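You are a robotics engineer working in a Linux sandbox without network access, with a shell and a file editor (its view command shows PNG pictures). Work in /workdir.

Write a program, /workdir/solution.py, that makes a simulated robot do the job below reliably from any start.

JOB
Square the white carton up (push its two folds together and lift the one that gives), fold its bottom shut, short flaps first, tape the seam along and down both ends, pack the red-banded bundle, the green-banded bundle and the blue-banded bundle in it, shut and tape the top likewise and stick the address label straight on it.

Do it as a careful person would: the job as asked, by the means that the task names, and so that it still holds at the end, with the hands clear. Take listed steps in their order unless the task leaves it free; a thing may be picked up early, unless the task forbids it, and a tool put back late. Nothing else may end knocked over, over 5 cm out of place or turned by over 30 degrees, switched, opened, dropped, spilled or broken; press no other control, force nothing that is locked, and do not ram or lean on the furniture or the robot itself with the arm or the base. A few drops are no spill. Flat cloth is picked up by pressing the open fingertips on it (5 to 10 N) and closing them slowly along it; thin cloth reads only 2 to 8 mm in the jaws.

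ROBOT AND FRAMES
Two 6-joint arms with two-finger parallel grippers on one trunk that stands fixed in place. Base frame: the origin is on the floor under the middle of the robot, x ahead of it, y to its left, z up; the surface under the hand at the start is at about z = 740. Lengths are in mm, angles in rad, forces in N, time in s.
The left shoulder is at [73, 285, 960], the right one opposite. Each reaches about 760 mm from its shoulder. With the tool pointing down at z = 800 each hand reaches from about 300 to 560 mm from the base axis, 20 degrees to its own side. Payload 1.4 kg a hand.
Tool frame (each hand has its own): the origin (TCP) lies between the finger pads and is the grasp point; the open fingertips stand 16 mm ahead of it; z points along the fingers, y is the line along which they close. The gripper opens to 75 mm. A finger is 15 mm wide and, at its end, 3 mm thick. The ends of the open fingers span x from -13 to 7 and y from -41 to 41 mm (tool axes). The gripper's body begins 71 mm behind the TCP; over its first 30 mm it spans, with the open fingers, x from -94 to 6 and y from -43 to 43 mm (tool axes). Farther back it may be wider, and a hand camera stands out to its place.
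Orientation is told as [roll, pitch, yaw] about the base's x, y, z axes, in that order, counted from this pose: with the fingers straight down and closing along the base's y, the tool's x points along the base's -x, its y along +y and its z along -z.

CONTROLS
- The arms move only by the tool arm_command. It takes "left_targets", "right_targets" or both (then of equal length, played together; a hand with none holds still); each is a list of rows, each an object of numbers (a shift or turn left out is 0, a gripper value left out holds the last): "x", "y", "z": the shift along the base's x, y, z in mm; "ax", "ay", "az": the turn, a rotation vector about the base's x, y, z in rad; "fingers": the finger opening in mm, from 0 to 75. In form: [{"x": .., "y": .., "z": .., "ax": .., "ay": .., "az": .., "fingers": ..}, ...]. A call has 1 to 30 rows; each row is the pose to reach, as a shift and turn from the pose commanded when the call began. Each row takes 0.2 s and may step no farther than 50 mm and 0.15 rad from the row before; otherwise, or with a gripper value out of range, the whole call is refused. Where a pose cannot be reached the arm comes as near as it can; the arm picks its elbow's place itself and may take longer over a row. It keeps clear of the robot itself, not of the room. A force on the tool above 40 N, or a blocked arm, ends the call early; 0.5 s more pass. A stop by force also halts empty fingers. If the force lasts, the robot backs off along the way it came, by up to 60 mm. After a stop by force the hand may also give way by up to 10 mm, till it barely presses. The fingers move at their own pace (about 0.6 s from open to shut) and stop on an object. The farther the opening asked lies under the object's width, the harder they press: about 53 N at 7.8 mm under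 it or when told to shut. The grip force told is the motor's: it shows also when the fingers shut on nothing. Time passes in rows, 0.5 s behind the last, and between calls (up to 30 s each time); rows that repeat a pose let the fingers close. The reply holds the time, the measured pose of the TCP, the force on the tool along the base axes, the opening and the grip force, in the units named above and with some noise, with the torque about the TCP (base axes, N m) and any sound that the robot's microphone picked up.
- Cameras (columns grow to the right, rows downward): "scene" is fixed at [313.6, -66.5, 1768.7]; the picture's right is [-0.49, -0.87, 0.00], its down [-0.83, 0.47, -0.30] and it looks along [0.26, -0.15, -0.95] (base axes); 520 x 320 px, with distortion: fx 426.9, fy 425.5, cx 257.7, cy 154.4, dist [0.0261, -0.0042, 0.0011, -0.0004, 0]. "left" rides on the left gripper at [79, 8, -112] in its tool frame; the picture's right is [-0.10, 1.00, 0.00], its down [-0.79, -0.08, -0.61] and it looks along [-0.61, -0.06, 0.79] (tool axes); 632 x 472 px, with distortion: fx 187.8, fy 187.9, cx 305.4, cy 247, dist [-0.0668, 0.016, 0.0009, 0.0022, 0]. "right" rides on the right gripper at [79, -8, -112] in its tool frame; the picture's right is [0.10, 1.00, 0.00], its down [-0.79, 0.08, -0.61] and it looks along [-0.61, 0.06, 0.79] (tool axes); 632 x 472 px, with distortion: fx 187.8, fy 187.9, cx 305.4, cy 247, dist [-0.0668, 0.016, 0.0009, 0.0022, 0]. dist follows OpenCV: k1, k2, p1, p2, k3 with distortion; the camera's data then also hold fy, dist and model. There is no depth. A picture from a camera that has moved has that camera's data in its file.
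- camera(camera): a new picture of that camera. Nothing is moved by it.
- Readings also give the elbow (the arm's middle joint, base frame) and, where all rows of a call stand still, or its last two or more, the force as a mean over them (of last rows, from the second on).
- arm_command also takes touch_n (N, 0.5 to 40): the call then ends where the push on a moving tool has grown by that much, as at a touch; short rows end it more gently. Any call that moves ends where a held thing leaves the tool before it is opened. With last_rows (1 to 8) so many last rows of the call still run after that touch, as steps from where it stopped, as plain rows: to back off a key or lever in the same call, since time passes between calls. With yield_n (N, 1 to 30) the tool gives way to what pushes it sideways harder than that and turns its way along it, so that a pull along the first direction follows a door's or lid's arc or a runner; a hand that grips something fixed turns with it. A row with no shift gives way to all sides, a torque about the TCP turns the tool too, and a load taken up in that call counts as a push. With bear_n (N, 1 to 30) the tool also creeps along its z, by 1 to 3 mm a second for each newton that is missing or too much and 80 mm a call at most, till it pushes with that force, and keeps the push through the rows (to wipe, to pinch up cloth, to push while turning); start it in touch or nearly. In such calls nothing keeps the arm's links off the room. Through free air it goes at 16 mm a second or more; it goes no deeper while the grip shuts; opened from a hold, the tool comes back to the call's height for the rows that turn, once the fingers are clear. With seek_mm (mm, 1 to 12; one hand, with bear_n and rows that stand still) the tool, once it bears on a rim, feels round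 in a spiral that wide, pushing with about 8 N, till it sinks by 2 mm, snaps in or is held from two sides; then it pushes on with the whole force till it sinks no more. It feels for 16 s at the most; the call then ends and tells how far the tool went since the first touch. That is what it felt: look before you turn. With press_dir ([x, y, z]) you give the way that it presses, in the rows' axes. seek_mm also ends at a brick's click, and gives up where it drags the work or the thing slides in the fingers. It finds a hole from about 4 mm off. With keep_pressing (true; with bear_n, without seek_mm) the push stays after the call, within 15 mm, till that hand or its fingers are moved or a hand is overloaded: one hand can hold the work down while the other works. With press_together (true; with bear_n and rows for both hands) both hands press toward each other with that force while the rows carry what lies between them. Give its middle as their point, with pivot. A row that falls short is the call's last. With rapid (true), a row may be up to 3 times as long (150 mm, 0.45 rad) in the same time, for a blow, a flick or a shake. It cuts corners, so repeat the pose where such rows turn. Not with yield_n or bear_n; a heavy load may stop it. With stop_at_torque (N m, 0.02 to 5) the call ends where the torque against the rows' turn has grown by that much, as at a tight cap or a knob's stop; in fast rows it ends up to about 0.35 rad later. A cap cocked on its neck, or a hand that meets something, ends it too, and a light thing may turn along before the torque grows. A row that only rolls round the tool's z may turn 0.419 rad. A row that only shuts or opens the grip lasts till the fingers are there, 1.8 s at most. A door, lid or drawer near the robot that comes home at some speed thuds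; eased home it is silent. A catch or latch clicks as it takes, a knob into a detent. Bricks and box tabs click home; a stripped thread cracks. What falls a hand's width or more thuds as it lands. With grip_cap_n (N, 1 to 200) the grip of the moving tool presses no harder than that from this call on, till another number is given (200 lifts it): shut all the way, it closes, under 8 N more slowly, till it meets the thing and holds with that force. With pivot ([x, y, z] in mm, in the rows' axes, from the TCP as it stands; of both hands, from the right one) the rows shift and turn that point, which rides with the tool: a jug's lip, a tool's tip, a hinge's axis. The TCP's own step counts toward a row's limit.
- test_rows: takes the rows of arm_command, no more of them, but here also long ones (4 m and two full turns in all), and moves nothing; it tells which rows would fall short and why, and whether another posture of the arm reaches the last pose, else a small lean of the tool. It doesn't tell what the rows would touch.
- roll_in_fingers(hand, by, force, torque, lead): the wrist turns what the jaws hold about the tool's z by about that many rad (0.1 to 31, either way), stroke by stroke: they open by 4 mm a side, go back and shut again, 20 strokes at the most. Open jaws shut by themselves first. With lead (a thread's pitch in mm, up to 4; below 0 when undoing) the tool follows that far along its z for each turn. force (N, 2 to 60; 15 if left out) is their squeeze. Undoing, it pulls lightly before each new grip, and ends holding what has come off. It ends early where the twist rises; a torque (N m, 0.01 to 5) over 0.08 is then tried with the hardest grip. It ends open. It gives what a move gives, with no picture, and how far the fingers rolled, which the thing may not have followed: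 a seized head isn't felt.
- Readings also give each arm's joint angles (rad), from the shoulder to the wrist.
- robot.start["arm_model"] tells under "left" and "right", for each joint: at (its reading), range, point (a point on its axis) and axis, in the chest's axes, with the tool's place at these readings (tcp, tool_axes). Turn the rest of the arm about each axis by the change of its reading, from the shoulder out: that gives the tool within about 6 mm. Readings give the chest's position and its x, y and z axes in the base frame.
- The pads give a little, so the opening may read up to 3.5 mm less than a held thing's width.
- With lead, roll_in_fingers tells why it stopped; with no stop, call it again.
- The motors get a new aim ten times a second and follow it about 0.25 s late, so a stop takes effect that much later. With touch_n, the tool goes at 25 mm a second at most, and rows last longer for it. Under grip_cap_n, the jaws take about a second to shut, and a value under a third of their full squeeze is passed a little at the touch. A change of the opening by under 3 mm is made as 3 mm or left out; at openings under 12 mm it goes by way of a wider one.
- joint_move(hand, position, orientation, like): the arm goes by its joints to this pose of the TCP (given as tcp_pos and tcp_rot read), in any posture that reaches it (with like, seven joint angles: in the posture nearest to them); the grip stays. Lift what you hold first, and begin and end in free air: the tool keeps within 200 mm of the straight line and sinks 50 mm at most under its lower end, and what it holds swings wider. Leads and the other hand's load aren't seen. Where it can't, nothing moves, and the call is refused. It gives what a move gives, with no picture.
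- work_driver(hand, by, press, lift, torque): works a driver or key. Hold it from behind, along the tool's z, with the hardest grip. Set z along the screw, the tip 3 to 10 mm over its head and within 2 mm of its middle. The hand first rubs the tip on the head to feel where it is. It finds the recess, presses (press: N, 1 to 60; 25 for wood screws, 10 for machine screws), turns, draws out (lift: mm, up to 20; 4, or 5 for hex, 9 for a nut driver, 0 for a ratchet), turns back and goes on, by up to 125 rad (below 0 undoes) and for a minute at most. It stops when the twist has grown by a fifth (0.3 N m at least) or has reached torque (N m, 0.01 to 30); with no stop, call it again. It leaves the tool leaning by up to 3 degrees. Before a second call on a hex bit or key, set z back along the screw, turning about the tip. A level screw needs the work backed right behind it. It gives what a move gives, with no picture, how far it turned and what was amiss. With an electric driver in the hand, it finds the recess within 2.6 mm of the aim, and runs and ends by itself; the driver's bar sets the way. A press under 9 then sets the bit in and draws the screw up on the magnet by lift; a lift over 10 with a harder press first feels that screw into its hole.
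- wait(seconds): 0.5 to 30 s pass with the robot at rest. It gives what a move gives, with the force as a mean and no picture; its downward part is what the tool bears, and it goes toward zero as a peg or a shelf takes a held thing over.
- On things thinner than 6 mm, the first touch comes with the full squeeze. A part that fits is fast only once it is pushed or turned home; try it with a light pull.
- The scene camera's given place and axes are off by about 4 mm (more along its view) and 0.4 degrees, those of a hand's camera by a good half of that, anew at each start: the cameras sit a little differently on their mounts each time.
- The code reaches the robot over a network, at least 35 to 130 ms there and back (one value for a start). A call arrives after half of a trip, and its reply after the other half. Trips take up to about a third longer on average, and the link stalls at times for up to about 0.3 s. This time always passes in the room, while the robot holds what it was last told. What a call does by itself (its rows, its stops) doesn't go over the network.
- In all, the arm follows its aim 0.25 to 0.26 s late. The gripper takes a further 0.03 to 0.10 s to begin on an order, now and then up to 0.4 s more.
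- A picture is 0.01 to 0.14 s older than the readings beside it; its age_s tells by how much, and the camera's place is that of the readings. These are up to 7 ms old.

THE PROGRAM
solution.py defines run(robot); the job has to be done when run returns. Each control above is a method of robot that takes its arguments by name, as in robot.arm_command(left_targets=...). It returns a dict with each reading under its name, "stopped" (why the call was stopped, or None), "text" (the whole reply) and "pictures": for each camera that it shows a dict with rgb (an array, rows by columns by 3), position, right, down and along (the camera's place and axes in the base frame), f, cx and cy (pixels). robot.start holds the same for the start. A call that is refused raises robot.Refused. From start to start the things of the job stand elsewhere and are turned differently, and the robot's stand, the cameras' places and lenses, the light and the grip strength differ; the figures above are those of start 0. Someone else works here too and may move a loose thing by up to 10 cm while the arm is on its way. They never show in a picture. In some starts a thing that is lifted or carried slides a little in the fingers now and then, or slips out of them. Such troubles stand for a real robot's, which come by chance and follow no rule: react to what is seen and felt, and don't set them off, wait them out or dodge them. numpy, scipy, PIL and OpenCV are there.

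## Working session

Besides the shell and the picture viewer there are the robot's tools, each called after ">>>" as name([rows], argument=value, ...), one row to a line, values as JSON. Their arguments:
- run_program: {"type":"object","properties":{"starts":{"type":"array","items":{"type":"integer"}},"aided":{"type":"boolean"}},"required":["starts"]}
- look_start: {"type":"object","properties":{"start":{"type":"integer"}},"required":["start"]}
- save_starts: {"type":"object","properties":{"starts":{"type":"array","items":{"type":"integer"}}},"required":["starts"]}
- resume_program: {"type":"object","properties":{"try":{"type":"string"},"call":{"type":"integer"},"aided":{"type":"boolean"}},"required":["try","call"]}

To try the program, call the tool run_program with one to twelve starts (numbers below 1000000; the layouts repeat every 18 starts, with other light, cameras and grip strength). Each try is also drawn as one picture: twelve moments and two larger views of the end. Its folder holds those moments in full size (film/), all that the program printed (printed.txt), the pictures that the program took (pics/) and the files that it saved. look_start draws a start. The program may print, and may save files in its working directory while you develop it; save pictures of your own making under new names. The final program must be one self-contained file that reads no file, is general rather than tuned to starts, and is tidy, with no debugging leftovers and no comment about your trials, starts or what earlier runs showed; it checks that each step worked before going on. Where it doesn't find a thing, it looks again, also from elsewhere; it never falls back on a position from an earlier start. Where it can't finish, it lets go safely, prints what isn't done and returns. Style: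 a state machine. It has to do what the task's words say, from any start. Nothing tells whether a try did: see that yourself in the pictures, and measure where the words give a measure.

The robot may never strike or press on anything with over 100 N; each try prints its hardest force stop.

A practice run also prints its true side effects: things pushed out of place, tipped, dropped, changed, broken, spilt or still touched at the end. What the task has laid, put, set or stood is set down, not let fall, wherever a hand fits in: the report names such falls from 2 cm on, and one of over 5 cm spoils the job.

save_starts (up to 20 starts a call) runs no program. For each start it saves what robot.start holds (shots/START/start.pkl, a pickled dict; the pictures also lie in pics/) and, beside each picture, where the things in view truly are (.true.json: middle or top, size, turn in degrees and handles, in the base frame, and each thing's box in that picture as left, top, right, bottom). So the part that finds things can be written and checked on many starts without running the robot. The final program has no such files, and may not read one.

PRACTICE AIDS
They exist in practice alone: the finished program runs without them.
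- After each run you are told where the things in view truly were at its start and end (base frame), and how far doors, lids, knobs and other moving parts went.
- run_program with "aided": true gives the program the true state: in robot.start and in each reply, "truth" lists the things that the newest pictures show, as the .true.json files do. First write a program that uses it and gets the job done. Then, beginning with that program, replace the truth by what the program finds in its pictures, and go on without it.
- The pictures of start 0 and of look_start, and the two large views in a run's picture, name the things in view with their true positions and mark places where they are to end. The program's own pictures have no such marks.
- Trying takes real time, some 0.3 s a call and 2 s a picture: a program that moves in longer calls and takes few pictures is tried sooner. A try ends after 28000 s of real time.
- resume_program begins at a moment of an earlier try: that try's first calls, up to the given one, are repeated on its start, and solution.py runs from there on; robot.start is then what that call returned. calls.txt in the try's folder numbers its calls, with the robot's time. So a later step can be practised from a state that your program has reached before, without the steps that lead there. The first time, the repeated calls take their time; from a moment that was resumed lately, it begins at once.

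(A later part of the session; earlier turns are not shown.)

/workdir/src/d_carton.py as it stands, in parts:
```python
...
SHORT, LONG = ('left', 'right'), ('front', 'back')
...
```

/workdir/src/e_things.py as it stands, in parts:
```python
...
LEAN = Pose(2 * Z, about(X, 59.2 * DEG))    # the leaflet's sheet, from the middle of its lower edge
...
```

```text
truly, at the end (base frame, mm): red-banded bundle middle [109.0, 86.0, 873.0], turned -14.0 degrees; white carton inside top [260.0, -292.0, 818.0], turned -97.0 degrees; green-banded bundle middle [112.0, -104.0, 873.0], turned 166.0 degrees; blue-banded bundle middle [510.0, -110.0, 757.0], turned 90.0 degrees; address label middle [632.0, -172.0, 815.0], turned -129.0 degrees; white carton back wall middle [287.0, -446.0, 751.0], turned to 178.0 degrees (shut 90.0, open 0.0); white carton back top flap middle [375.0, -457.0, 751.0], turned to 0.0 degrees (shut 90.0, open 0.0); white carton back bottom flap middle [198.0, -435.0, 751.0], turned to 0.0 degrees (shut 90.0, open 0.0); white carton left wall middle [309.0, -262.0, 748.0], turned to 2.0 degrees (shut 90.0, open 0.0); white carton front top flap middle [393.0, -308.0, 742.0], turned to 0.0 degrees (shut 90.0, open 0.0); white carton left top flap middle [393.0, -272.0, 748.0], turned to 0.0 degrees (shut 90.0, open 0.0); white carton left bottom flap middle [225.0, -252.0, 748.0], turned to 0.0 degrees (shut 90.0, open 0.0); carton leaflet middle [597.0, -544.0, 873.0], turned -139.0 degrees; red tape gun middle [63.0, -574.0, 769.0], turned -25.0 degrees
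truly, parts that move: white carton left wall turns from 90 (shut) to 0 (open) degrees: 2 at the start, 2 to 2 on the way, 2 at the end; white carton left bottom flap turns from 90 (shut) to 0 (open) degrees: 0 at the start, 0 to 0 on the way, 0 at the end; white carton left top flap turns from 90 (shut) to 0 (open) degrees: 0 at the start, 0 to 0 on the way, 0 at the end; white carton front bottom flap turns from 90 (shut) to 0 (open) degrees: 0 at the start, 0 to 0 on the way, 0 at the end; white carton front top flap turns from 90 (shut) to 0 (open) degrees: 0 at the start, 0 to 0 on the way, 0 at the end; white carton back wall turns from 90 (shut) to 0 (open) degrees: 178 at the start, 178 to 178 on the way, 178 at the end; white carton back bottom flap turns from 90 (shut) to 0 (open) degrees: 0 at the start, 0 to 0 on the way, 0 at the end; white carton back top flap turns from 90 (shut) to 0 (open) degrees: 0 at the start, 0 to 0 on the way, 0 at the end

start 4: the program ran to its end; ended at 518 s after 205 calls; force stops 0; side effects: bundle red is still touched; bundle green is still touched; bundle blue is still touched; picture: runs/112_start4/film.png
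truly, at the start (base frame, mm): red-banded bundle middle [577.0, -37.0, 757.0], turned -176.0 degrees; white carton inside top [356.0, -330.0, 818.0], turned -137.0 degrees; green-banded bundle middle [432.0, -158.0, 757.0], turned -129.0 degrees; blue-banded bundle middle [559.0, -253.0, 757.0], turned -47.0 degrees; address label middle [689.0, -204.0, 815.0], turned -125.0 degrees; white carton back bottom flap middle [217.0, -401.0, 751.0], turned to 0.0 degrees (shut 90.0, open 0.0); white carton front bottom flap middle [326.0, -298.0, 742.0], turned to 0.0 degrees (shut 90.0, open 0.0); white carton right bottom flap middle [194.0, -428.0, 744.0], turned to -0.0 degrees (shut 90.0, open 0.0); white carton back wall middle [278.0, -465.0, 751.0], turned to 178.0 degrees (shut 90.0, open 0.0); white carton left bottom flap middle [354.0, -276.0, 748.0], turned to 0.0 degrees (shut 90.0, open 0.0); white carton left wall middle [412.0, -338.0, 748.0], turned to 2.0 degrees (shut 90.0, open 0.0); white carton back top flap middle [339.0, -530.0, 751.0], turned to 0.0 degrees (shut 90.0, open 0.0); white carton right top flap middle [310.0, -551.0, 744.0], turned to -0.0 degrees (shut 90.0, open 0.0); white carton front top flap middle [448.0, -427.0, 742.0], turned to 0.0 degrees (shut 90.0, open 0.0); white carton left top flap middle [471.0, -400.0, 748.0], turned to 0.0 degrees (shut 90.0, open 0.0); red tape gun middle [126.0, -586.0, 769.0], turned -42.0 degrees
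truly, at the end (base frame, mm): white carton middle [371.0, -141.0, 742.0], turned -120.0 degrees; red-banded bundle middle [103.0, -10.0, 873.0], turned -15.0 degrees; white carton inside top [332.0, -119.0, 818.0], turned -120.0 degrees; green-banded bundle middle [99.0, -104.0, 873.0], turned 165.0 degrees; blue-banded bundle middle [98.0, 87.0, 873.0], turned -16.0 degrees; address label middle [689.0, -204.0, 815.0], turned -125.0 degrees; white carton back top flap middle [406.0, -258.0, 869.0], turned to 0.0 degrees (shut 90.0, open 0.0); white carton back wall middle [329.0, -214.0, 869.0], turned to 124.4 degrees (shut 90.0, open 0.0); white carton right top flap middle [368.0, -317.0, 804.0], turned to -0.0 degrees (shut 90.0, open 0.0); white carton right wall middle [294.0, -275.0, 805.0], turned to 55.6 degrees (shut 90.0, open 0.0); white carton back bottom flap middle [252.0, -170.0, 868.0], turned to 1.5 degrees (shut 90.0, open 0.0); white carton right bottom flap middle [221.0, -232.0, 804.0], turned to -0.2 degrees (shut 90.0, open 0.0); red tape gun middle [126.0, -586.0, 769.0], turned -42.0 degrees; carton leaflet middle [524.0, -601.0, 873.0], turned -133.0 degrees; white carton left bottom flap middle [332.0, -39.0, 807.0], turned to 0.0 degrees (shut 90.0, open 0.0)
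truly, parts that move: white carton back bottom flap turns from 90 (shut) to 0 (open) degrees: 0 at the start, 0 to 3.2 on the way, 1.5 at the end; white carton front bottom flap turns from 90 (shut) to 0 (open) degrees: 0 at the start, 0 to 1.3 on the way, 1.3 at the end; white carton right bottom flap turns from 90 (shut) to 0 (open) degrees: -0 at the start, -0.2 to -0 on the way, -0.2 at the end; white carton back wall turns from 90 (shut) to 0 (open) degrees: 178 at the start, 45 to 178 on the way, 124.4 at the end; white carton left bottom flap turns from 90 (shut) to 0 (open) degrees: 0 at the start, 0 to 0 on the way, 0 at the end; white carton left wall turns from 90 (shut) to 0 (open) degrees: 2 at the start, 2 to 135 on the way, 55.6 at the end; white carton back top flap turns from 90 (shut) to 0 (open) degrees: 0 at the start, 0 to 0 on the way, 0 at the end; white carton right top flap turns from 90 (shut) to 0 (open) degrees: -0 at the start, -0 to -0 on the way, -0 at the end

start 7: the program ran to its end; ended at 503 s after 232 calls; force stops 0; side effects: bundle red is still touched; bundle green is still touched; bundle blue is still touched; picture: runs/112_start7/film.png
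truly, at the start (base frame, mm): red-banded bundle middle [593.0, 129.0, 757.0], turned -144.0 degrees; white carton inside top [389.0, -101.0, 818.0], turned -139.0 degrees; green-banded bundle middle [503.0, 47.0, 757.0], turned -130.0 degrees; blue-banded bundle middle [661.0, -11.0, 757.0], turned 154.0 degrees; address label middle [709.0, -129.0, 815.0], turned -126.0 degrees; white carton back bottom flap middle [247.0, -167.0, 751.0], turned to 0.0 degrees (shut 90.0, open 0.0); white carton back wall middle [306.0, -234.0, 751.0], turned to 178.0 degrees (shut 90.0, open 0.0); white carton right bottom flap middle [224.0, -193.0, 744.0], turned to -0.0 degrees (shut 90.0, open 0.0); white carton front bottom flap middle [360.0, -68.0, 742.0], turned to 0.0 degrees (shut 90.0, open 0.0); white carton left bottom flap middle [389.0, -48.0, 748.0], turned to 0.0 degrees (shut 90.0, open 0.0); white carton left wall middle [445.0, -111.0, 748.0], turned to 2.0 degrees (shut 90.0, open 0.0); white carton back top flap middle [365.0, -300.0, 751.0], turned to 0.0 degrees (shut 90.0, open 0.0); white carton front top flap middle [477.0, -201.0, 742.0], turned to 0.0 degrees (shut 90.0, open 0.0); white carton left top flap middle [501.0, -175.0, 748.0], turned to 0.0 degrees (shut 90.0, open 0.0); red tape gun middle [227.0, -513.0, 769.0], turned -44.0 degrees
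truly, at the end (base frame, mm): white carton middle [373.0, -51.0, 742.0], turned -95.0 degrees; red-banded bundle middle [100.0, 81.0, 873.0], turned 165.0 degrees; white carton inside top [329.0, -47.0, 818.0], turned -95.0 degrees; green-banded bundle middle [98.0, -14.0, 873.0], turned 165.0 degrees; blue-banded bundle middle [71.0, -105.0, 873.0], turned 15.0 degrees; address label middle [709.0, -129.0, 815.0], turned -126.0 degrees; white carton back bottom flap middle [283.0, -60.0, 894.0], turned to 0.0 degrees (shut 90.0, open 0.0); white carton back wall middle [372.0, -68.0, 894.0], turned to 96.6 degrees (shut 90.0, open 0.0); white carton left bottom flap middle [298.0, 59.0, 818.0], turned to 0.2 degrees (shut 90.0, open 0.0); white carton left wall middle [383.0, 52.0, 818.0], turned to 83.4 degrees (shut 90.0, open 0.0); white carton right bottom flap middle [278.0, -163.0, 818.0], turned to -0.0 degrees (shut 90.0, open 0.0); white carton back top flap middle [460.0, -76.0, 894.0], turned to 0.0 degrees (shut 90.0, open 0.0); white carton front bottom flap middle [285.0, -43.0, 742.0], turned to 0.1 degrees (shut 90.0, open 0.0); white carton right wall middle [362.0, -171.0, 818.0], turned to 83.4 degrees (shut 90.0, open 0.0); white carton left top flap middle [468.0, 44.0, 818.0], turned to 0.0 degrees (shut 90.0, open 0.0); white carton right top flap middle [447.0, -179.0, 818.0], turned to -0.0 degrees (shut 90.0, open 0.0)
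truly, parts that move: white carton back bottom flap turns from 90 (shut) to 0 (open) degrees: 0 at the start, 0 to 0 on the way, 0 at the end; white carton back wall turns from 90 (shut) to 0 (open) degrees: 178 at the start, 45 to 178 on the way, 96.6 at the end; white carton right bottom flap turns from 90 (shut) to 0 (open) degrees: -0 at the start, -0 to -0 on the way, -0 at the end; white carton front bottom flap turns from 90 (shut) to 0 (open) degrees: 0 at the start, 0 to 0.1 on the way, 0.1 at the end; white carton left bottom flap turns from 90 (shut) to 0 (open) degrees: 0 at the start, 0 to 0.4 on the way, 0.2 at the end; white carton left wall turns from 90 (shut) to 0 (open) degrees: 2 at the start, 2 to 135 on the way, 83.4 at the end; white carton back top flap turns from 90 (shut) to 0 (open) degrees: 0 at the start, 0 to 0 on the way, 0 at the end; white carton front top flap turns from 90 (shut) to 0 (open) degrees: 0 at the start, 0 to 0.1 on the way, 0.1 at the end

start 8: the program did not end by itself; ended at 128 s after 68 calls; force stops 0; side effects: none; picture: runs/112_start8/film.png
truly, at the start (base frame, mm): white carton middle [256.0, -212.0, 742.0], turned -128.0 degrees; red-banded bundle middle [496.0, 60.0, 757.0], turned -149.0 degrees; white carton inside top [221.0, -184.0, 818.0], turned -128.0 degrees; green-banded bundle middle [533.0, -80.0, 757.0], turned 131.0 degrees; blue-banded bundle middle [448.0, -121.0, 757.0], turned -61.0 degrees; address label middle [660.0, -149.0, 815.0], turned -109.0 degrees; white carton left top flap middle [345.0, -237.0, 748.0], turned to 0.0 degrees (shut 90.0, open 0.0); white carton front top flap middle [326.0, -267.0, 742.0], turned to 0.0 degrees (shut 90.0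, open 0.0); white carton left wall middle [278.0, -184.0, 748.0], turned to 2.0 degrees (shut 90.0, open 0.0); white carton back top flap middle [232.0, -384.0, 751.0], turned to 0.0 degrees (shut 90.0, open 0.0); white carton left bottom flap middle [212.0, -131.0, 748.0], turned to 0.0 degrees (shut 90.0, open 0.0); white carton back wall middle [163.0, -329.0, 751.0], turned to 178.0 degrees (shut 90.0, open 0.0); white carton front bottom flap middle [187.0, -156.0, 742.0], turned to 0.0 degrees (shut 90.0, open 0.0); white carton back bottom flap middle [93.0, -274.0, 751.0], turned to 0.0 degrees (shut 90.0, open 0.0); carton leaflet middle [509.0, -487.0, 873.0], turned -126.0 degrees; label feeder middle [684.0, -158.0, 777.0], turned -109.0 degrees
truly, at the end (base frame, mm): white carton middle [256.0, -212.0, 742.0], turned -128.0 degrees; red-banded bundle middle [496.0, 60.0, 757.0], turned -149.0 degrees; white carton inside top [221.0, -184.0, 818.0], turned -128.0 degrees; green-banded bundle middle [533.0, -80.0, 757.0], turned 131.0 degrees; blue-banded bundle middle [448.0, -121.0, 757.0], turned -61.0 degrees; address label middle [660.0, -149.0, 815.0], turned -109.0 degrees; white carton back top flap middle [232.0, -384.0, 751.0], turned to 0.0 degrees (shut 90.0, open 0.0); carton leaflet middle [509.0, -487.0, 873.0], turned -126.0 degrees; red tape gun middle [59.0, -629.0, 769.0], turned -40.0 degrees; white carton back wall middle [163.0, -329.0, 751.0], turned to 178.0 degrees (shut 90.0, open 0.0); white carton front top flap middle [326.0, -267.0, 742.0], turned to 0.0 degrees (shut 90.0, open 0.0); white carton back bottom flap middle [93.0, -274.0, 751.0], turned to 0.0 degrees (shut 90.0, open 0.0)
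truly, parts that move: white carton left top flap turns from 90 (shut) to 0 (open) degrees: 0 at the start, 0 to 0 on the way, 0 at the end; white carton front top flap turns from 90 (shut) to 0 (open) degrees: 0 at the start, 0 to 0 on the way, 0 at the end; white carton left wall turns from 90 (shut) to 0 (open) degrees: 2 at the start, 2 to 2 on the way, 2 at the end; white carton back top flap turns from 90 (shut) to 0 (open) degrees: 0 at the start, 0 to 0 on the way, 0 at the end; white carton left bottom flap turns from 90 (shut) to 0 (open) degrees: 0 at the start, 0 to 0 on the way, 0 at the end; white carton back wall turns from 90 (shut) to 0 (open) degrees: 178 at the start, 178 to 178 on the way, 178 at the end; white carton front bottom flap turns from 90 (shut) to 0 (open) degrees: 0 at the start, 0 to 0 on the way, 0 at the end; white carton back bottom flap turns from 90 (shut) to 0 (open) degrees: 0 at the start, 0 to 0 on the way, 0 at the end
[0] -> survey t=0 real=0
   locate 4 0.82 
   locate 4 0.96 
   locate 4 0.99 
   locate 4 0.90 (-12 4 0.0) z-0
   locate 4 0.78 
   locate 4 0.90 
   locate 58 0.85 
   locate 58 0.87 
   locate 58 0.92 
   locate 58 0.87 (-6 -7 -1.6) z-0

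start 9: the program ran to its end; ended at 250 s after 117 calls; force stops 0; side effects: bundle red is still touched; bundle blue is still touched; picture: runs/112_start9/film.png
truly, at the start (base frame, mm): red-banded bundle middle [495.0, 30.0, 757.0], turned 66.0 degrees; white carton inside top [345.0, -142.0, 818.0], turned -135.0 degrees; green-banded bundle middle [691.0, 24.0, 757.0], turned -104.0 degrees; blue-banded bundle middle [598.0, -149.0, 757.0], turned -34.0 degrees; address label middle [735.0, -76.0, 815.0], turned -134.0 degrees; white carton left wall middle [401.0, -149.0, 748.0], turned to 2.0 degrees (shut 90.0, open 0.0); white carton front bottom flap middle [313.0, -111.0, 742.0], turned to 0.0 degrees (shut 90.0, open 0.0); white carton left bottom flap middle [341.0, -89.0, 748.0], turned to 0.0 degrees (shut 90.0, open 0.0); white carton back wall middle [271.0, -280.0, 751.0], turned to 178.0 degrees (shut 90.0, open 0.0); white carton front top flap middle [439.0, -236.0, 742.0], turned to 0.0 degrees (shut 90.0, open 0.0); white carton left top flap middle [461.0, -208.0, 748.0], turned to 0.0 degrees (shut 90.0, open 0.0); white carton back bottom flap middle [208.0, -218.0, 751.0], turned to 0.0 degrees (shut 90.0, open 0.0); white carton back top flap middle [334.0, -343.0, 751.0], turned to 0.0 degrees (shut 90.0, open 0.0); carton leaflet middle [576.0, -476.0, 873.0], turned -135.0 degrees; red tape gun middle [146.0, -551.0, 769.0], turned -23.0 degrees
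truly, at the end (base frame, mm): red-banded bundle middle [107.0, -12.0, 873.0], turned -14.0 degrees; white carton inside top [345.0, -142.0, 818.0], turned -135.0 degrees; green-banded bundle middle [743.0, 7.0, 757.0], turned -137.0 degrees; blue-banded bundle middle [106.0, -100.0, 873.0], turned 165.0 degrees; address label middle [735.0, -76.0, 815.0], turned -134.0 degrees; white carton back top flap middle [334.0, -343.0, 751.0], turned to 0.0 degrees (shut 90.0, open 0.0); red tape gun middle [146.0, -551.0, 769.0], turned -23.0 degrees; white carton back wall middle [271.0, -280.0, 751.0], turned to 178.0 degrees (shut 90.0, open 0.0); carton leaflet middle [576.0, -476.0, 873.0], turned -135.0 degrees; white carton back bottom flap middle [208.0, -218.0, 751.0], turned to 0.0 degrees (shut 90.0, open 0.0)
truly, parts that move: white carton left wall turns from 90 (shut) to 0 (open) degrees: 2 at the start, 2 to 2 on the way, 2 at the end; white carton front bottom flap turns from 90 (shut) to 0 (open) degrees: 0 at the start, 0 to 0 on the way, 0 at the end; white carton left bottom flap turns from 90 (shut) to 0 (open) degrees: 0 at the start, 0 to 0 on the way, 0 at the end; white carton back wall turns from 90 (shut) to 0 (open) degrees: 178 at the start, 178 to 178 on the way, 178 at the end; white carton front top flap turns from 90 (shut) to 0 (open) degrees: 0 at the start, 0 to 0 on the way, 0 at the end; white carton left top flap turns from 90 (shut) to 0 (open) degrees: 0 at the start, 0 to 0 on the way, 0 at the end; white carton back bottom flap turns from 90 (shut) to 0 (open) degrees: 0 at the start, 0 to 0 on the way, 0 at the end; white carton back top flap turns from 90 (shut) to 0 (open) degrees: 0 at the start, 0 to 0 on the way, 0 at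 the end

start 10: the program ran to its end; ended at 309 s after 154 calls; force stops 0; side effects: bundle green on the floor; bundle red is still touched; bundle green was dropped, not set down; picture: runs/112_start10/film.png
truly, at the start (base frame, mm): red-banded bundle middle [695.0, -18.0, 757.0], turned -32.0 degrees; white carton inside top [312.0, -249.0, 818.0], turned -122.0 degrees; green-banded bundle middle [455.0, -52.0, 757.0], turned 50.0 degrees; blue-banded bundle middle [544.0, -158.0, 757.0], turned -145.0 degrees; address label middle [645.0, -217.0, 815.0], turned -109.0 degrees; white carton left wall middle [369.0, -243.0, 748.0], turned to 2.0 degrees (shut 90.0, open 0.0); white carton left bottom flap middle [297.0, -198.0, 748.0], turned to 0.0 degrees (shut 90.0, open 0.0); white carton front bottom flap middle [275.0, -226.0, 742.0], turned to 0.0 degrees (shut 90.0, open 0.0); white carton left top flap middle [441.0, -288.0, 748.0], turned to 0.0 degrees (shut 90.0, open 0.0); white carton front top flap middle [425.0, -320.0, 742.0], turned to 0.0 degrees (shut 90.0, open 0.0); white carton back wall middle [271.0, -400.0, 751.0], turned to 178.0 degrees (shut 90.0, open 0.0); white carton back bottom flap middle [195.0, -353.0, 751.0], turned to 0.0 degrees (shut 90.0, open 0.0); white carton back top flap middle [346.0, -447.0, 751.0], turned to 0.0 degrees (shut 90.0, open 0.0); label feeder middle [670.0, -226.0, 777.0], turned -109.0 degrees; red tape gun middle [193.0, -615.0, 769.0], turned -49.0 degrees
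truly, at the end (base frame, mm): red-banded bundle middle [114.0, -108.0, 873.0], turned -166.0 degrees; white carton inside top [312.0, -249.0, 818.0], turned -122.0 degrees; blue-banded bundle middle [544.0, -158.0, 757.0], turned -145.0 degrees; address label middle [645.0, -217.0, 815.0], turned -109.0 degrees; white carton back wall middle [271.0, -400.0, 751.0], turned to 178.0 degrees (shut 90.0, open 0.0); white carton back top flap middle [346.0, -447.0, 751.0], turned to 0.0 degrees (shut 90.0, open 0.0); white carton back bottom flap middle [195.0, -353.0, 751.0], turned to 0.0 degrees (shut 90.0, open 0.0); red tape gun middle [193.0, -615.0, 769.0], turned -49.0 degrees; white carton front top flap middle [425.0, -320.0, 742.0], turned to 0.0 degrees (shut 90.0, open 0.0); white carton left wall middle [369.0, -243.0, 748.0], turned to 2.0 degrees (shut 90.0, open 0.0); white carton left top flap middle [441.0, -288.0, 748.0], turned to 0.0 degrees (shut 90.0, open 0.0); white carton front bottom flap middle [275.0, -226.0, 742.0], turned to 0.0 degrees (shut 90.0, open 0.0)
truly, parts that move: white carton left wall turns from 90 (shut) to 0 (open) degrees: 2 at the start, 2 to 2 on the way, 2 at the end; white carton left bottom flap turns from 90 (shut) to 0 (open) degrees: 0 at the start, 0 to 0 on the way, 0 at the end; white carton front bottom flap turns from 90 (shut) to 0 (open) degrees: 0 at the start, 0 to 0 on the way, 0 at the end; white carton left top flap turns from 90 (shut) to 0 (open) degrees: 0 at the start, 0 to 0 on the way, 0 at the end; white carton front top flap turns from 90 (shut) to 0 (open) degrees: 0 at the start, 0 to 0 on the way, 0 at the end; white carton back wall turns from 90 (shut) to 0 (open) degrees: 178 at the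 start, 178 to 178 on the way, 178 at the end; white carton back bottom flap turns from 90 (shut) to 0 (open) degrees: 0 at the start, 0 to 0 on the way, 0 at the end; white carton back top flap turns from 90 (shut) to 0 (open) degrees: 0 at the start, 0 to 0 on the way, 0 at the end

start 11: the program ran to its end; ended at 1869 s after 838 calls; force stops 0; side effects: none; picture: runs/112_start11/film.png
truly, at the start (base frame, mm): red-banded bundle middle [682.0, 93.0, 757.0], turned -57.0 degrees; white carton inside top [340.0, -78.0, 818.0], turned -137.0 degrees; green-banded bundle middle [469.0, 85.0, 757.0], turned 31.0 degrees; blue-banded bundle middle [573.0, 157.0, 757.0], turned -122.0 degrees; address label middle [725.0, -115.0, 815.0], turned -141.0 degrees; white carton back wall middle [261.0, -213.0, 751.0], turned to 178.0 degrees (shut 90.0, open 0.0); white carton back bottom flap middle [200.0, -148.0, 751.0], turned to 0.0 degrees (shut 90.0, open 0.0); white carton left wall middle [396.0, -87.0, 748.0], turned to 2.0 degrees (shut 90.0, open 0.0); white carton front bottom flap middle [310.0, -46.0, 742.0], turned to 0.0 degrees (shut 90.0, open 0.0); white carton back top flap middle [322.0, -278.0, 751.0], turned to 0.0 degrees (shut 90.0, open 0.0); white carton left bottom flap middle [338.0, -25.0, 748.0], turned to 0.0 degrees (shut 90.0, open 0.0); white carton front top flap middle [431.0, -176.0, 742.0], turned to 0.0 degrees (shut 90.0, open 0.0); white carton left top flap middle [454.0, -149.0, 748.0], turned to 0.0 degrees (shut 90.0, open 0.0)
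truly, at the end (base frame, mm): white carton middle [373.0, -203.0, 792.0], turned 95.0 degrees; address label middle [417.0, -198.0, 845.0], turned -174.0 degrees; white carton left top flap middle [454.0, -266.0, 839.0], turned to 89.7 degrees (shut 90.0, open 0.0); white carton front top flap middle [411.0, -199.0, 843.0], turned to 90.0 degrees (shut 90.0, open 0.0); red tape gun middle [183.0, -558.0, 769.0], turned -41.0 degrees; white carton left wall middle [459.0, -304.0, 792.0], turned to 87.5 degrees (shut 90.0, open 0.0); white carton back top flap middle [487.0, -186.0, 843.0], turned to 89.7 degrees (shut 90.0, open 0.0)
truly, parts that move: white carton back wall turns from 90 (shut) to 0 (open) degrees: 178 at the start, 45 to 178 on the way, 92.5 at the end; white carton back bottom flap turns from 90 (shut) to 0 (open) degrees: 0 at the start, -6.5 to 90.3 on the way, 90 at the end; white carton left wall turns from 90 (shut) to 0 (open) degrees: 2 at the start, 2 to 135 on the way, 87.5 at the end; white carton front bottom flap turns from 90 (shut) to 0 (open) degrees: 0 at the start, -1.4 to 90.3 on the way, 90 at the end; white carton back top flap turns from 90 (shut) to 0 (open) degrees: 0 at the start, -3.1 to 90.3 on the way, 89.7 at the end; white carton left bottom flap turns from 90 (shut) to 0 (open) degrees: 0 at the start, -5.4 to 102.3 on the way, 89.7 at the end; white carton front top flap turns from 90 (shut) to 0 (open) degrees: 0 at the start, -0.4 to 90.3 on the way, 90 at the end; white carton left top flap turns from 90 (shut) to 0 (open) degrees: 0 at the start, 0 to 101 on the way, 89.7 at the end

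start 13: the program ran to its end; ended at 602 s after 228 calls; force stops 1, the hardest at 42 N; side effects: bundle red is still touched; bundle green is still touched; bundle blue is still touched; picture: runs/112_start13/film.png
truly, at the start (base frame, mm): red-banded bundle middle [554.0, -24.0, 757.0], turned 110.0 degrees; white carton inside top [300.0, -204.0, 818.0], turned -134.0 degrees; green-banded bundle middle [442.0, -66.0, 757.0], turned -23.0 degrees; blue-banded bundle middle [532.0, -218.0, 757.0], turned 125.0 degrees; address label middle [667.0, -176.0, 815.0], turned -138.0 degrees; white carton back top flap middle [292.0, -404.0, 751.0], turned to 0.0 degrees (shut 90.0, open 0.0); white carton back wall middle [229.0, -342.0, 751.0], turned to 178.0 degrees (shut 90.0, open 0.0); white carton front top flap middle [397.0, -296.0, 742.0], turned to 0.0 degrees (shut 90.0, open 0.0); white carton right top flap middle [265.0, -427.0, 744.0], turned to -0.0 degrees (shut 90.0, open 0.0); white carton left top flap middle [418.0, -268.0, 748.0], turned to 0.0 degrees (shut 90.0, open 0.0); white carton right wall middle [204.0, -368.0, 744.0], turned to 2.0 degrees (shut 90.0, open 0.0); white carton left wall middle [357.0, -209.0, 748.0], turned to 2.0 degrees (shut 90.0, open 0.0); white carton left bottom flap middle [296.0, -150.0, 748.0], turned to 0.0 degrees (shut 90.0, open 0.0); white carton back bottom flap middle [165.0, -281.0, 751.0], turned to 0.0 degrees (shut 90.0, open 0.0); carton leaflet middle [522.0, -499.0, 873.0], turned -136.0 degrees; white carton front bottom flap middle [269.0, -173.0, 742.0], turned to 0.0 degrees (shut 90.0, open 0.0)
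truly, at the end (base frame, mm): white carton middle [348.0, -147.0, 742.0], turned -104.0 degrees; red-banded bundle middle [112.0, -107.0, 873.0], turned -180.0 degrees; white carton inside top [305.0, -136.0, 818.0], turned -104.0 degrees; green-banded bundle middle [116.0, -6.0, 873.0], turned 15.0 degrees; blue-banded bundle middle [115.0, 88.0, 873.0], turned -180.0 degrees; address label middle [667.0, -176.0, 815.0], turned -138.0 degrees; white carton back bottom flap middle [256.0, -150.0, 892.0], turned to 1.4 degrees (shut 90.0, open 0.0); white carton back wall middle [342.0, -172.0, 893.0], turned to 100.0 degrees (shut 90.0, open 0.0); white carton left bottom flap middle [289.0, -30.0, 818.0], turned to 0.0 degrees (shut 90.0, open 0.0); white carton right bottom flap middle [235.0, -248.0, 817.0], turned to -0.8 degrees (shut 90.0, open 0.0); white carton left wall middle [372.0, -51.0, 818.0], turned to 80.0 degrees (shut 90.0, open 0.0); white carton front bottom flap middle [262.0, -125.0, 742.0], turned to 0.3 degrees (shut 90.0, open 0.0); white carton back top flap middle [428.0, -193.0, 893.0], turned to 0.0 degrees (shut 90.0, open 0.0); white carton right wall middle [318.0, -268.0, 817.0], turned to 80.0 degrees (shut 90.0, open 0.0); white carton left top flap middle [454.0, -71.0, 818.0], turned to 0.0 degrees (shut 90.0, open 0.0); white carton right top flap middle [400.0, -288.0, 817.0], turned to -0.0 degrees (shut 90.0, open 0.0)
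truly, parts that move: white carton back top flap turns from 90 (shut) to 0 (open) degrees: 0 at the start, 0 to 0 on the way, 0 at the end; white carton back wall turns from 90 (shut) to 0 (open) degrees: 178 at the start, 45 to 178 on the way, 100 at the end; white carton front top flap turns from 90 (shut) to 0 (open) degrees: 0 at the start, 0 to 0.1 on the way, 0.1 at the end; white carton right top flap turns from 90 (shut) to 0 (open) degrees: -0 at the start, -0 to -0 on the way, -0 at the end; white carton left top flap turns from 90 (shut) to 0 (open) degrees: 0 at the start, 0 to 0 on the way, 0 at the end; white carton right wall turns from 90 (shut) to 0 (open) degrees: 2 at the start, 2 to 135 on the way, 80 at the end; white carton left wall turns from 90 (shut) to 0 (open) degrees: 2 at the start, 2 to 135 on the way, 80 at the end; white carton left bottom flap turns from 90 (shut) to 0 (open) degrees: 0 at the start, 0 to 0 on the way, 0 at the end

start 16: the program ran to its end; ended at 619 s after 220 calls; force stops 0; side effects: bundle red is still touched; bundle green is still touched; bundle blue is still touched; picture: runs/112_start16/film.png
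truly, at the start (base frame, mm): white carton middle [331.0, -301.0, 742.0], turned -124.0 degrees; red-banded bundle middle [580.0, -15.0, 757.0], turned 122.0 degrees; white carton inside top [294.0, -276.0, 818.0], turned -124.0 degrees; green-banded bundle middle [369.0, -58.0, 757.0], turned -133.0 degrees; blue-banded bundle middle [483.0, -145.0, 757.0], turned -157.0 degrees; address label middle [680.0, -128.0, 815.0], turned -164.0 degrees; white carton left bottom flap middle [280.0, -224.0, 748.0], turned to 0.0 degrees (shut 90.0, open 0.0); white carton left wall middle [350.0, -272.0, 748.0], turned to 2.0 degrees (shut 90.0, open 0.0); white carton front bottom flap middle [257.0, -251.0, 742.0], turned to 0.0 degrees (shut 90.0, open 0.0); white carton left top flap middle [421.0, -319.0, 748.0], turned to 0.0 degrees (shut 90.0, open 0.0); white carton front top flap middle [404.0, -351.0, 742.0], turned to 0.0 degrees (shut 90.0, open 0.0); white carton back bottom flap middle [173.0, -375.0, 751.0], turned to 0.0 degrees (shut 90.0, open 0.0); white carton back wall middle [247.0, -425.0, 751.0], turned to 178.0 degrees (shut 90.0, open 0.0); white carton right bottom flap middle [157.0, -407.0, 744.0], turned to -0.0 degrees (shut 90.0, open 0.0); white carton right wall middle [227.0, -454.0, 744.0], turned to 2.0 degrees (shut 90.0, open 0.0); white carton back top flap middle [320.0, -475.0, 751.0], turned to 0.0 degrees (shut 90.0, open 0.0)
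truly, at the end (base frame, mm): white carton middle [368.0, -22.0, 742.0], turned -117.0 degrees; red-banded bundle middle [96.0, -105.0, 873.0], turned 15.0 degrees; white carton inside top [328.0, -2.0, 818.0], turned -117.0 degrees; green-banded bundle middle [96.0, -9.0, 873.0], turned -179.0 degrees; blue-banded bundle middle [101.0, 84.0, 873.0], turned 165.0 degrees; address label middle [680.0, -128.0, 815.0], turned -164.0 degrees; carton leaflet middle [491.0, -555.0, 873.0], turned -133.0 degrees; white carton left bottom flap middle [323.0, 77.0, 806.0], turned to 0.0 degrees (shut 90.0, open 0.0); white carton right top flap middle [375.0, -198.0, 804.0], turned to 0.0 degrees (shut 90.0, open 0.0); white carton back top flap middle [409.0, -139.0, 868.0], turned to 0.0 degrees (shut 90.0, open 0.0); white carton back bottom flap middle [250.0, -59.0, 867.0], turned to 1.6 degrees (shut 90.0, open 0.0); white carton left wall middle [399.0, 39.0, 806.0], turned to 54.7 degrees (shut 90.0, open 0.0); white carton right wall middle [299.0, -160.0, 804.0], turned to 54.7 degrees (shut 90.0, open 0.0); white carton back wall middle [329.0, -99.0, 868.0], turned to 125.3 degrees (shut 90.0, open 0.0); red tape gun middle [69.0, -581.0, 769.0], turned -41.0 degrees
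truly, parts that move: white carton left bottom flap turns from 90 (shut) to 0 (open) degrees: 0 at the start, 0 to 0 on the way, 0 at the end; white carton left wall turns from 90 (shut) to 0 (open) degrees: 2 at the start, 2 to 135 on the way, 54.7 at the end; white carton front bottom flap turns from 90 (shut) to 0 (open) degrees: 0 at the start, 0 to 1.3 on the way, 1.3 at the end; white carton left top flap turns from 90 (shut) to 0 (open) degrees: 0 at the start, 0 to 0 on the way, 0 at the end; white carton front top flap turns from 90 (shut) to 0 (open) degrees: 0 at the start, 0 to 0.1 on the way, 0.1 at the end; white carton back bottom flap turns from 90 (shut) to 0 (open) degrees: 0 at the start, 0 to 3.6 on the way, 1.6 at the end; white carton back wall turns from 90 (shut) to 0 (open) degrees: 178 at the start, 45 to 178 on the way, 125.3 at the end; white carton right bottom flap turns from 90 (shut) to 0 (open) degrees: -0 at the start, -0.8 to -0 on the way, -0.7 at the end
```

```bash
cd /workdir; cat > f.sh <<'EOF'
#!/bin/bash
# f.sh RUN [width]: the failures and stops of each try of a run
for d in $(ls -d /workdir/runs/$1* | sort -V); do echo "== $(basename $d) $(grep -o 'real=[0-9]*' $d/printed.txt | tail -1)"; grep -E "FAIL|STOP|SHORT|LEAN|HEARD|Not done|straight|packed," $d/printed.txt | sed "s,  *, ,g; s/ FAIL / /; s/Failed //; s/ at: / @/" | cut -c1-${2:-130} | head -${3:-8}; done
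EOF
chmod +x f.sh; ./f.sh 112 120 7; tail -3 runs/112_start8/printed.txt; ls runs/112_start8
```

```text
== 112_start0 real=2365
 96 the red-banded bundle is not where it was @shelve:1554 < <genexpr>:1554 < to_shelf:1528 < move_bundle:1515
STOP 320 stopped in row 1 (right hand): the force on the tool passed its limit at 40 N (the readings are from after the 
 320 a move was cut short: stopped in row 1 (right hand): the force on the tool passed its limit at 40 N (the readings a
HEARD 365 snap
SHORT 368 left row 13 (row 13: joint 4 at its end (1 is at the shoulder); short by 10.0 mm and 0.035 rad)
HEARD 371 thud
 414 the carton is not to be seen @check_tape:2312 < g:2929 < find_carton:1709
== 112_start1 real=3176
SHORT 171 right row 25 (row 25: the arm would meet the other arm; short by 9.0 mm and 0.105 rad)
SHORT 173 right row 9 (row 9: the arm would meet the other arm; short by 45.0 mm and 0.087 rad)
SHORT 175 right row 12 (row 12: the arm would meet the other arm; short by 23.0 mm and 0.105 rad)
 176 the right arm is stopped on its way @stand_up:1845 < swivel:1815 < travel:645
HEARD 366 snap
HEARD 618 rip, snap, rip
HEARD 624 snap
== 112_start2 real=1881
STOP 92 stopped in row 1 (right hand): the force on the tool passed its limit at 40 N (the readings are from after the s
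 92 a move was cut short: stopped in row 1 (right hand): the force on the tool passed its limit at 40 N (the readings ar
STOP 118 stopped in row 1 (right hand): the force on the tool passed its limit at 40 N (the readings are from after the 
 118 a move was cut short: stopped in row 1 (right hand): the force on the tool passed its limit at 40 N (the readings a
 120 no free way for the right arm @shelve:1554 < <genexpr>:1554 < to_shelf:1528 < move_bundle:1515
Not done: squaring the carton up, shutting and taping its bottom, packing the red-banded bundle, packing the green-bande
== 112_start3 real=1462
Not done: squaring the carton up, shutting and taping its bottom, packing the red-banded bundle, packing the green-bande
== 112_start4 real=1258
LEAN 145 left up to 10 N orearm l
LEAN 146 left up to 10 N orearm l
LEAN 147 left up to 9 N orearm l
LEAN 148 left up to 5 N orearm l
LEAN 149 left up to 4 N orearm l
STOP 151 stopped in row 3 (left hand): the arm was blocked; the commanded pose is now the measured one
LEAN 151 left up to 13 N orearm l
== 112_start7 real=1166
STOP 96 stopped in row 7 (left hand): the held thing left the tool; the commanded pose is now the measured one
 96 something has slipped from the left hand @shelve:1554 < <genexpr>:1554 < to_shelf:1528 < move_bundle:1516
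STOP 127 stopped in row 4 (left hand): the held thing left the tool; the commanded pose is now the measured one
 127 something has slipped from the left hand @shelve:1554 < <genexpr>:1554 < to_shelf:1528 < move_bundle:1515
 143 the blue-banded bundle was not gripped @shelve:1554 < <genexpr>:1554 < to_shelf:1528 < move_bundle:1515
SHORT 213 left row 9 (row 9: the arm would meet the other arm; short by 33.0 mm and 0.14 rad)
SHORT 215 left row 7 (row 7: the arm would meet the other arm; short by 10.0 mm and 0.035 rad)
== 112_start8 real=0
== 112_start9 real=843
 108 the green-banded bundle was not gripped @shelve:1554 < <genexpr>:1554 < to_shelf:1528 < move_bundle:1515
 111 no bundle can be reached @shelve:1556
 113 no bundle can be reached @shelve:1556
 115 no bundle can be reached @shelve:1556
Not done: squaring the carton up, shutting and taping its bottom, packing the red-banded bundle, packing the green-bande
== 112_start10 real=918
STOP 100 stopped in row 7 (right hand): the held thing left the tool; the commanded pose is now the measured one
HEARD 100 thud, thud
 100 something has slipped from the right hand @shelve:1554 < <genexpr>:1554 < to_shelf:1528 < move_bundle:1516
 117 the green-banded bundle is lost @shelve:1549 < find_bundle:1463
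 134 the green-banded bundle is lost @shelve:1549 < find_bundle:1463
 151 the green-banded bundle is lost @shelve:1549 < find_bundle:1463
Not done: squaring the carton up, shutting and taping its bottom, packing the red-banded bundle, packing the green-bande
== 112_start11 real=3648
HEARD 453 snap
HEARD 718 rip, snap, rip
HEARD 724 snap
The carton is packed, taped and labelled.
== 112_start13 real=1319
LEAN 147 left up to 7 N orearm l
LEAN 148 left up to 8 N orearm l
LEAN 149 left up to 7 N orearm l
SHORT 165 left row 12 (row 12: the arm would meet the other arm; short by 8.0 mm and 0.035 rad)
SHORT 167 left row 6 (row 6: the arm would meet the other arm; short by 16.0 mm and 0.07 rad)
SHORT 169 left row 6 (row 6: the arm would meet the other arm; short by 19.0 mm and 0.087 rad)
 170 the left arm is stopped on its way @stand_up:1845 < swivel:1815 < travel:645
== 112_start16 real=1303
SHORT 158 left row 11 (row 11: the arm would meet the other arm; short by 5.0 mm and 0.017 rad)
SHORT 160 left row 4 (row 4: the arm would meet the other arm; short by 25.0 mm and 0.087 rad)
SHORT 162 left row 7 (row 7: the arm would meet the other arm; short by 26.0 mm and 0.122 rad)
 163 the left arm is stopped on its way @stand_up:1845 < swivel:1815 < travel:645
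SHORT 173 left row 12 (row 12: the arm would meet the other arm; short by 6.0 mm and 0.017 rad)
SHORT 175 left row 6 (row 6: the arm would meet the other arm; short by 11.0 mm and 0.035 rad)
SHORT 177 left row 8 (row 8: the arm would meet the other arm; short by 10.0 mm and 0.017 rad)
   locate 58 0.87 
   locate 58 0.92 
   locate 58 0.87 (-6 -7 -1.6) z-0
calls.txt
film
film.png
log.pkl
pics
printed.txt
shots.pkl
solution.py
state.pkl
```

```bash
cd /workdir && cat an/lib.py | head -70; grep -n "ended\|error\|Error" -i runs/112_start8/calls.txt | tail -3; tail -2 runs/112_start8/calls.txt | cut -c1-200; free -m | head -2
```

```text
import glob,pickle,json,os,sys
os.environ['DRY']='1'
def load():
    return ''.join(open(f).read() for f in sorted(glob.glob('/workdir/src/[a-w]_*.py'))+['/workdir/src/dbg.py'])
def truth(n):
    return {t['name']:t for f in glob.glob(f'/workdir/shots/{n}/pics/*.true.json') for t in json.load(open(f))['things']}
class Rb:
    def __init__(s,n=1): s.start=pickle.load(open(f'/workdir/shots/{n}/start.pkl','rb'))
def records(f):
    out=[]; f=open(f,'rb')
    while True:
        try: out.append(pickle.load(f))
        except EOFError: return out
def rundir(r): return sorted(glob.glob(f'/workdir/runs/{r}'+('' if '_' in r else '*')))[-1]
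def stored(r, calls=None, last=True):
    """the job (as at the last picture loaded) and the shots of a run"""
    d=rundir(r); job=Job(Rb(1)); shots=[]
    recs=records(d+'/shots.pkl'); files=sorted((f for f in glob.glob(d+'/pics/*.png') if 'scene' not in f), key=lambda f:int(os.path.basename(f).split('_')[0]))[-len(recs):]
    for (call,name,pic,fz,T),f in zip(recs,files):
        if calls is not None and call not in calls: continue
        TRUTH.clear(); thaw(job,fz); pic['rgb']=cv2.imread(f)[...,::-1].copy()
        s=Shot(job,getattr(job,name),pic); s.call=call; s.truth=T; shots.append(s)
    return job,shots
def draw(s, *outlines, gamma=0.8, blocks=()):
    im=(255*(s.rgb/255.)**gamma).astype(np.uint8)[...,::-1].copy(); im[s.blank]=im[s.blank]*0.6+(40,0,40); c=s.camera()
    for o,col in zip(outlines,((0,255,0),(0,0,255),(255,0,0),(0,255,255),(255,0,255),(255,255,0))*3):
        ok=o.faces(c.p)
        for t in blocks: ok&=~t.hides(c.p,o.points)
        for p in s.pixels(c.local(o.points[ok])):
            if np.abs(p).max()<2000: im[min(max(int(p[1]+.5),0),im.shape[0]-1),min(max(int(p[0]+.5),0),im.shape[1]-1)]=col; cv2.circle(im,(int(p[0]+.5),int(p[1]+.5)),1,col,-1)
    im=im[::-1,::-1].copy(); cv2.putText(im,str(getattr(s,'call',''))+s.arm.name[0],(30,40),0,0.7,(0,255,255),2); return im
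def sheet(ims,n=3,scale=0.75,name='a'):
    ims=[cv2.resize(i,None,fx=scale,fy=scale,interpolation=cv2.INTER_AREA if scale<1 else cv2.INTER_CUBIC) for i in ims]
    while len(ims)%n: ims.append(ims[0]*0)
    cv2.imwrite(f'/workdir/v/{name}.png',np.vstack([np.hstack(ims[i:i+n]) for i in range(0,len(ims),n)]))
os.makedirs('/tmp/dry',exist_ok=True); os.chdir('/tmp/dry')
def real(): return load().replace("if DRY:\n    def locate_bundle","if 0:\n    def locate_bundle")
def kdiff(K,T):
    d=K.pose.p-T.pose.p; return f"({d[0]:.0f} {d[1]:.0f} {d[2]:.0f} y{wrap(yaw_of(K.pose)-yaw_of(T.pose))/DEG:.1f} s{(K.skew-T.skew)/DEG:.1f} "+' '.join(f'{(K.angles[s,1]-T.angles[s,1])/DEG:.0f}' for s in SIDES)+')'
def upright(s, at=None, size=260, zoom=2.0):
    """the picture turned upright, cut round a point of the room"""
    c=s.camera(); h,w=s.rgb.shape[:2]; im=(255*(s.rgb/255.)**0.7).astype(np.uint8)[...,::-1].copy()
    at=c.at([0,0,200]) if at is None else np.asarray(at,float)
    p,q=s.pixels(c.local(np.array([at,at+Z]))); a=np.degrees(np.arctan2(*(q-p)*[1,-1]))
    M=cv2.getRotationMatrix2D(tuple(p),a,zoom); n=int(size*zoom); M[:,2]+=n/2-p
    im=cv2.warpAffine(im,M,(n,n),flags=cv2.INTER_CUBIC); cv2.putText(im,str(s.call)+s.arm.name[0],(8,24),0,0.7,(0,255,255),2); return im
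67 128.0 s arm_command
68 128.1 s camera
               total        used        free      shared  buff/cache   available
Mem:            3984         351        3632          13         229        3633
```

```bash
cd /workdir && grep -v "^ *$" runs/112_start0/printed.txt | sed "s,  *, ,g" | awk '/-> swing/{f=1} f' | grep -v "sight_carton" | cut -c1-150 | head -42
```

```text
[310] -> swing t=0 real=1615
 [310] swing [-7.1 -4.6 -2.2 -1.4 -0.7 0.1 0.7 0.8 0.1 -0.6 -1.1 -1.4 -1.7] 2.0 | [ 479. -161. 866.] yaw -88 th 93 L90 R90 F90 B90 | l-1,0,-6 r1,-1,-2
[310] -> take_gun t=0 real=1615
 locate 312 0.80 (-9 -7 2.2) z0
 [312] move gun 0.39 [-92. 20. 0. 180.] | [ 479. -161. 866.] yaw -88 th 93 L90 R90 F90 B90 | l-1,0,-6 r-0,1,0
 locate 314 0.89 (12 -14 0.6) z-3
STOP 320 stopped in row 1 (right hand): the force on the tool passed its limit at 40 N (the readings are from after the stop); the commanded pose is n
 FAIL 320 Failed a move was cut short: stopped in row 1 (right hand): the force on the tool passed its limit at 40 N (the readings are from after the 
take_gun: a move was cut short: stopped in row 1 (right hand): the force on the tool passed its limit at 40 N (the readings are from after the stop); 
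[322] -> take_gun t=728 real=1667
 locate 324 1.00 (-4 -7 1.4) z0
 [324] move gun 0.6 [-92. 20. 0. 180.] | [ 482. -164. 866.] yaw -88 th 92 L90 R89 F80 B80 | l3,6,11 r-2,-0,-1
 locate 326 0.85 (4 -11 -0.0) z0
 [334] hold [-97.15 -23.32 -6.62] [ 0.05 -0.25 -0.26] | [ 482. -164. 866.] yaw -88 th 92 L89 R89 F80 B80 | l3,6,13 r4,4,-10
 [336] hold [-97.83 -23.07 -7.71] [-0.01 0.89 0. ] | [ 482. -164. 866.] yaw -88 th 92 L89 R89 F80 B79 | l3,6,13 r-0,-1,1
[341] -> take_gun t=758 real=1740
 locate 343 0.80 (-4 -1 2.4) z0
 locate 346 0.79 (-7 3 1.3) z6
 [351] hold [-80.61 -25.53 -7.18] [-0.01 -1.14 -0.69] | [ 482. -164. 866.] yaw -88 th 92 L89 R89 F79 B79 | l3,6,13 r-2,0,-6
[351] -> tape t=0 real=1789
 [354] hold [-80.7 -25.84 -9.55] [ 0.05 -1.26 -0.14] | [ 482. -164. 866.] yaw -88 th 92 L89 R89 F79 B79 | l3,6,14 r0,1,-2
 [355] (140, -45, 85) | [ 482. -164. 866.] yaw -88 th 92 L89 R89 F79 B79 | l3,6,14 r1,-1,2
 [360] (np.float64(125.5), -45, 85, -7) | [ 484. -124. 866.] yaw -87 th 93 L89 R89 F79 B78 | l4,5,14 r-36,-5,-1
 [361] (np.float64(125.5), -13, 85, -6.5, -1) | [ 486. -119. 866.] yaw -85 th 93 L89 R89 F78 B78 | l4,5,14 r-30,1,3
 [363] (104, 22, 82) | [ 486. -119. 866.] yaw -85 th 93 L89 R89 F78 B78 | l4,6,14 r-0,-2,-1
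 [364] (104, 15.5, 82, 0, 3) | [ 486. -119. 866.] yaw -85 th 93 L89 R89 F78 B78 | l4,6,14 r-1,-23,-29
HEARD 365 snap
 [365] (104, 15.5, 82, 0, 7) | [ 486. -119. 866.] yaw -85 th 93 L89 R89 F78 B78 | l4,6,14 r1,-57,-63
 [366] (25, 15.5, 82, -1, 7) | [490. -88. 866.] yaw -90 th 93 L89 R89 F78 B78 | l1,8,15 r43,-60,-67
SHORT 368 left row 13 (row 13: joint 4 at its end (1 is at the shoulder); short by 10.0 mm and 0.035 rad)
HEARD 371 thud
 [372] (-104, 15.5, 18, -1, 7) | no box | l-0,1,0 r-2,21,-54
 [373] (-133, -21, -10) | no box | l-0,0,1 r-2,1,-2
 [376] steady 39.407743080625835 22.681739475343562 1.0431020268743862 [-75. 0. 3.] [ 0.42 0.02 -0.91] | no box | l-0,1,1 r1,-1,0
 [382] (np.float64(-125.5), -21, -10, 3) | no box | l-35,35,-65 r-8,-12,-4
 [384] (np.float64(-125.5), -21, -10, 7.5) | no box | l-37,27,-66 r-7,-9,-6
 [385] (np.float64(-125.5), -63, 0, 7.5, 1) | no box | l-38,29,-66 r-9,-15,16
 [386] (np.float64(-125.5), -63, 0) | no box | l-40,55,-69 r-2,-2,1
 [390] (-190, -30, 35) | no box | l1,-0,0 r-1,-0,6
[390] -> put_gun_down t=884 real=2045
 [393] hold [-79.6 -25.49 -10.06] [-0.06 -1.18 0.17] | no box | l1,0,-0 r-0,-2,2
[398] -> check_tape t=907 real=2102
```

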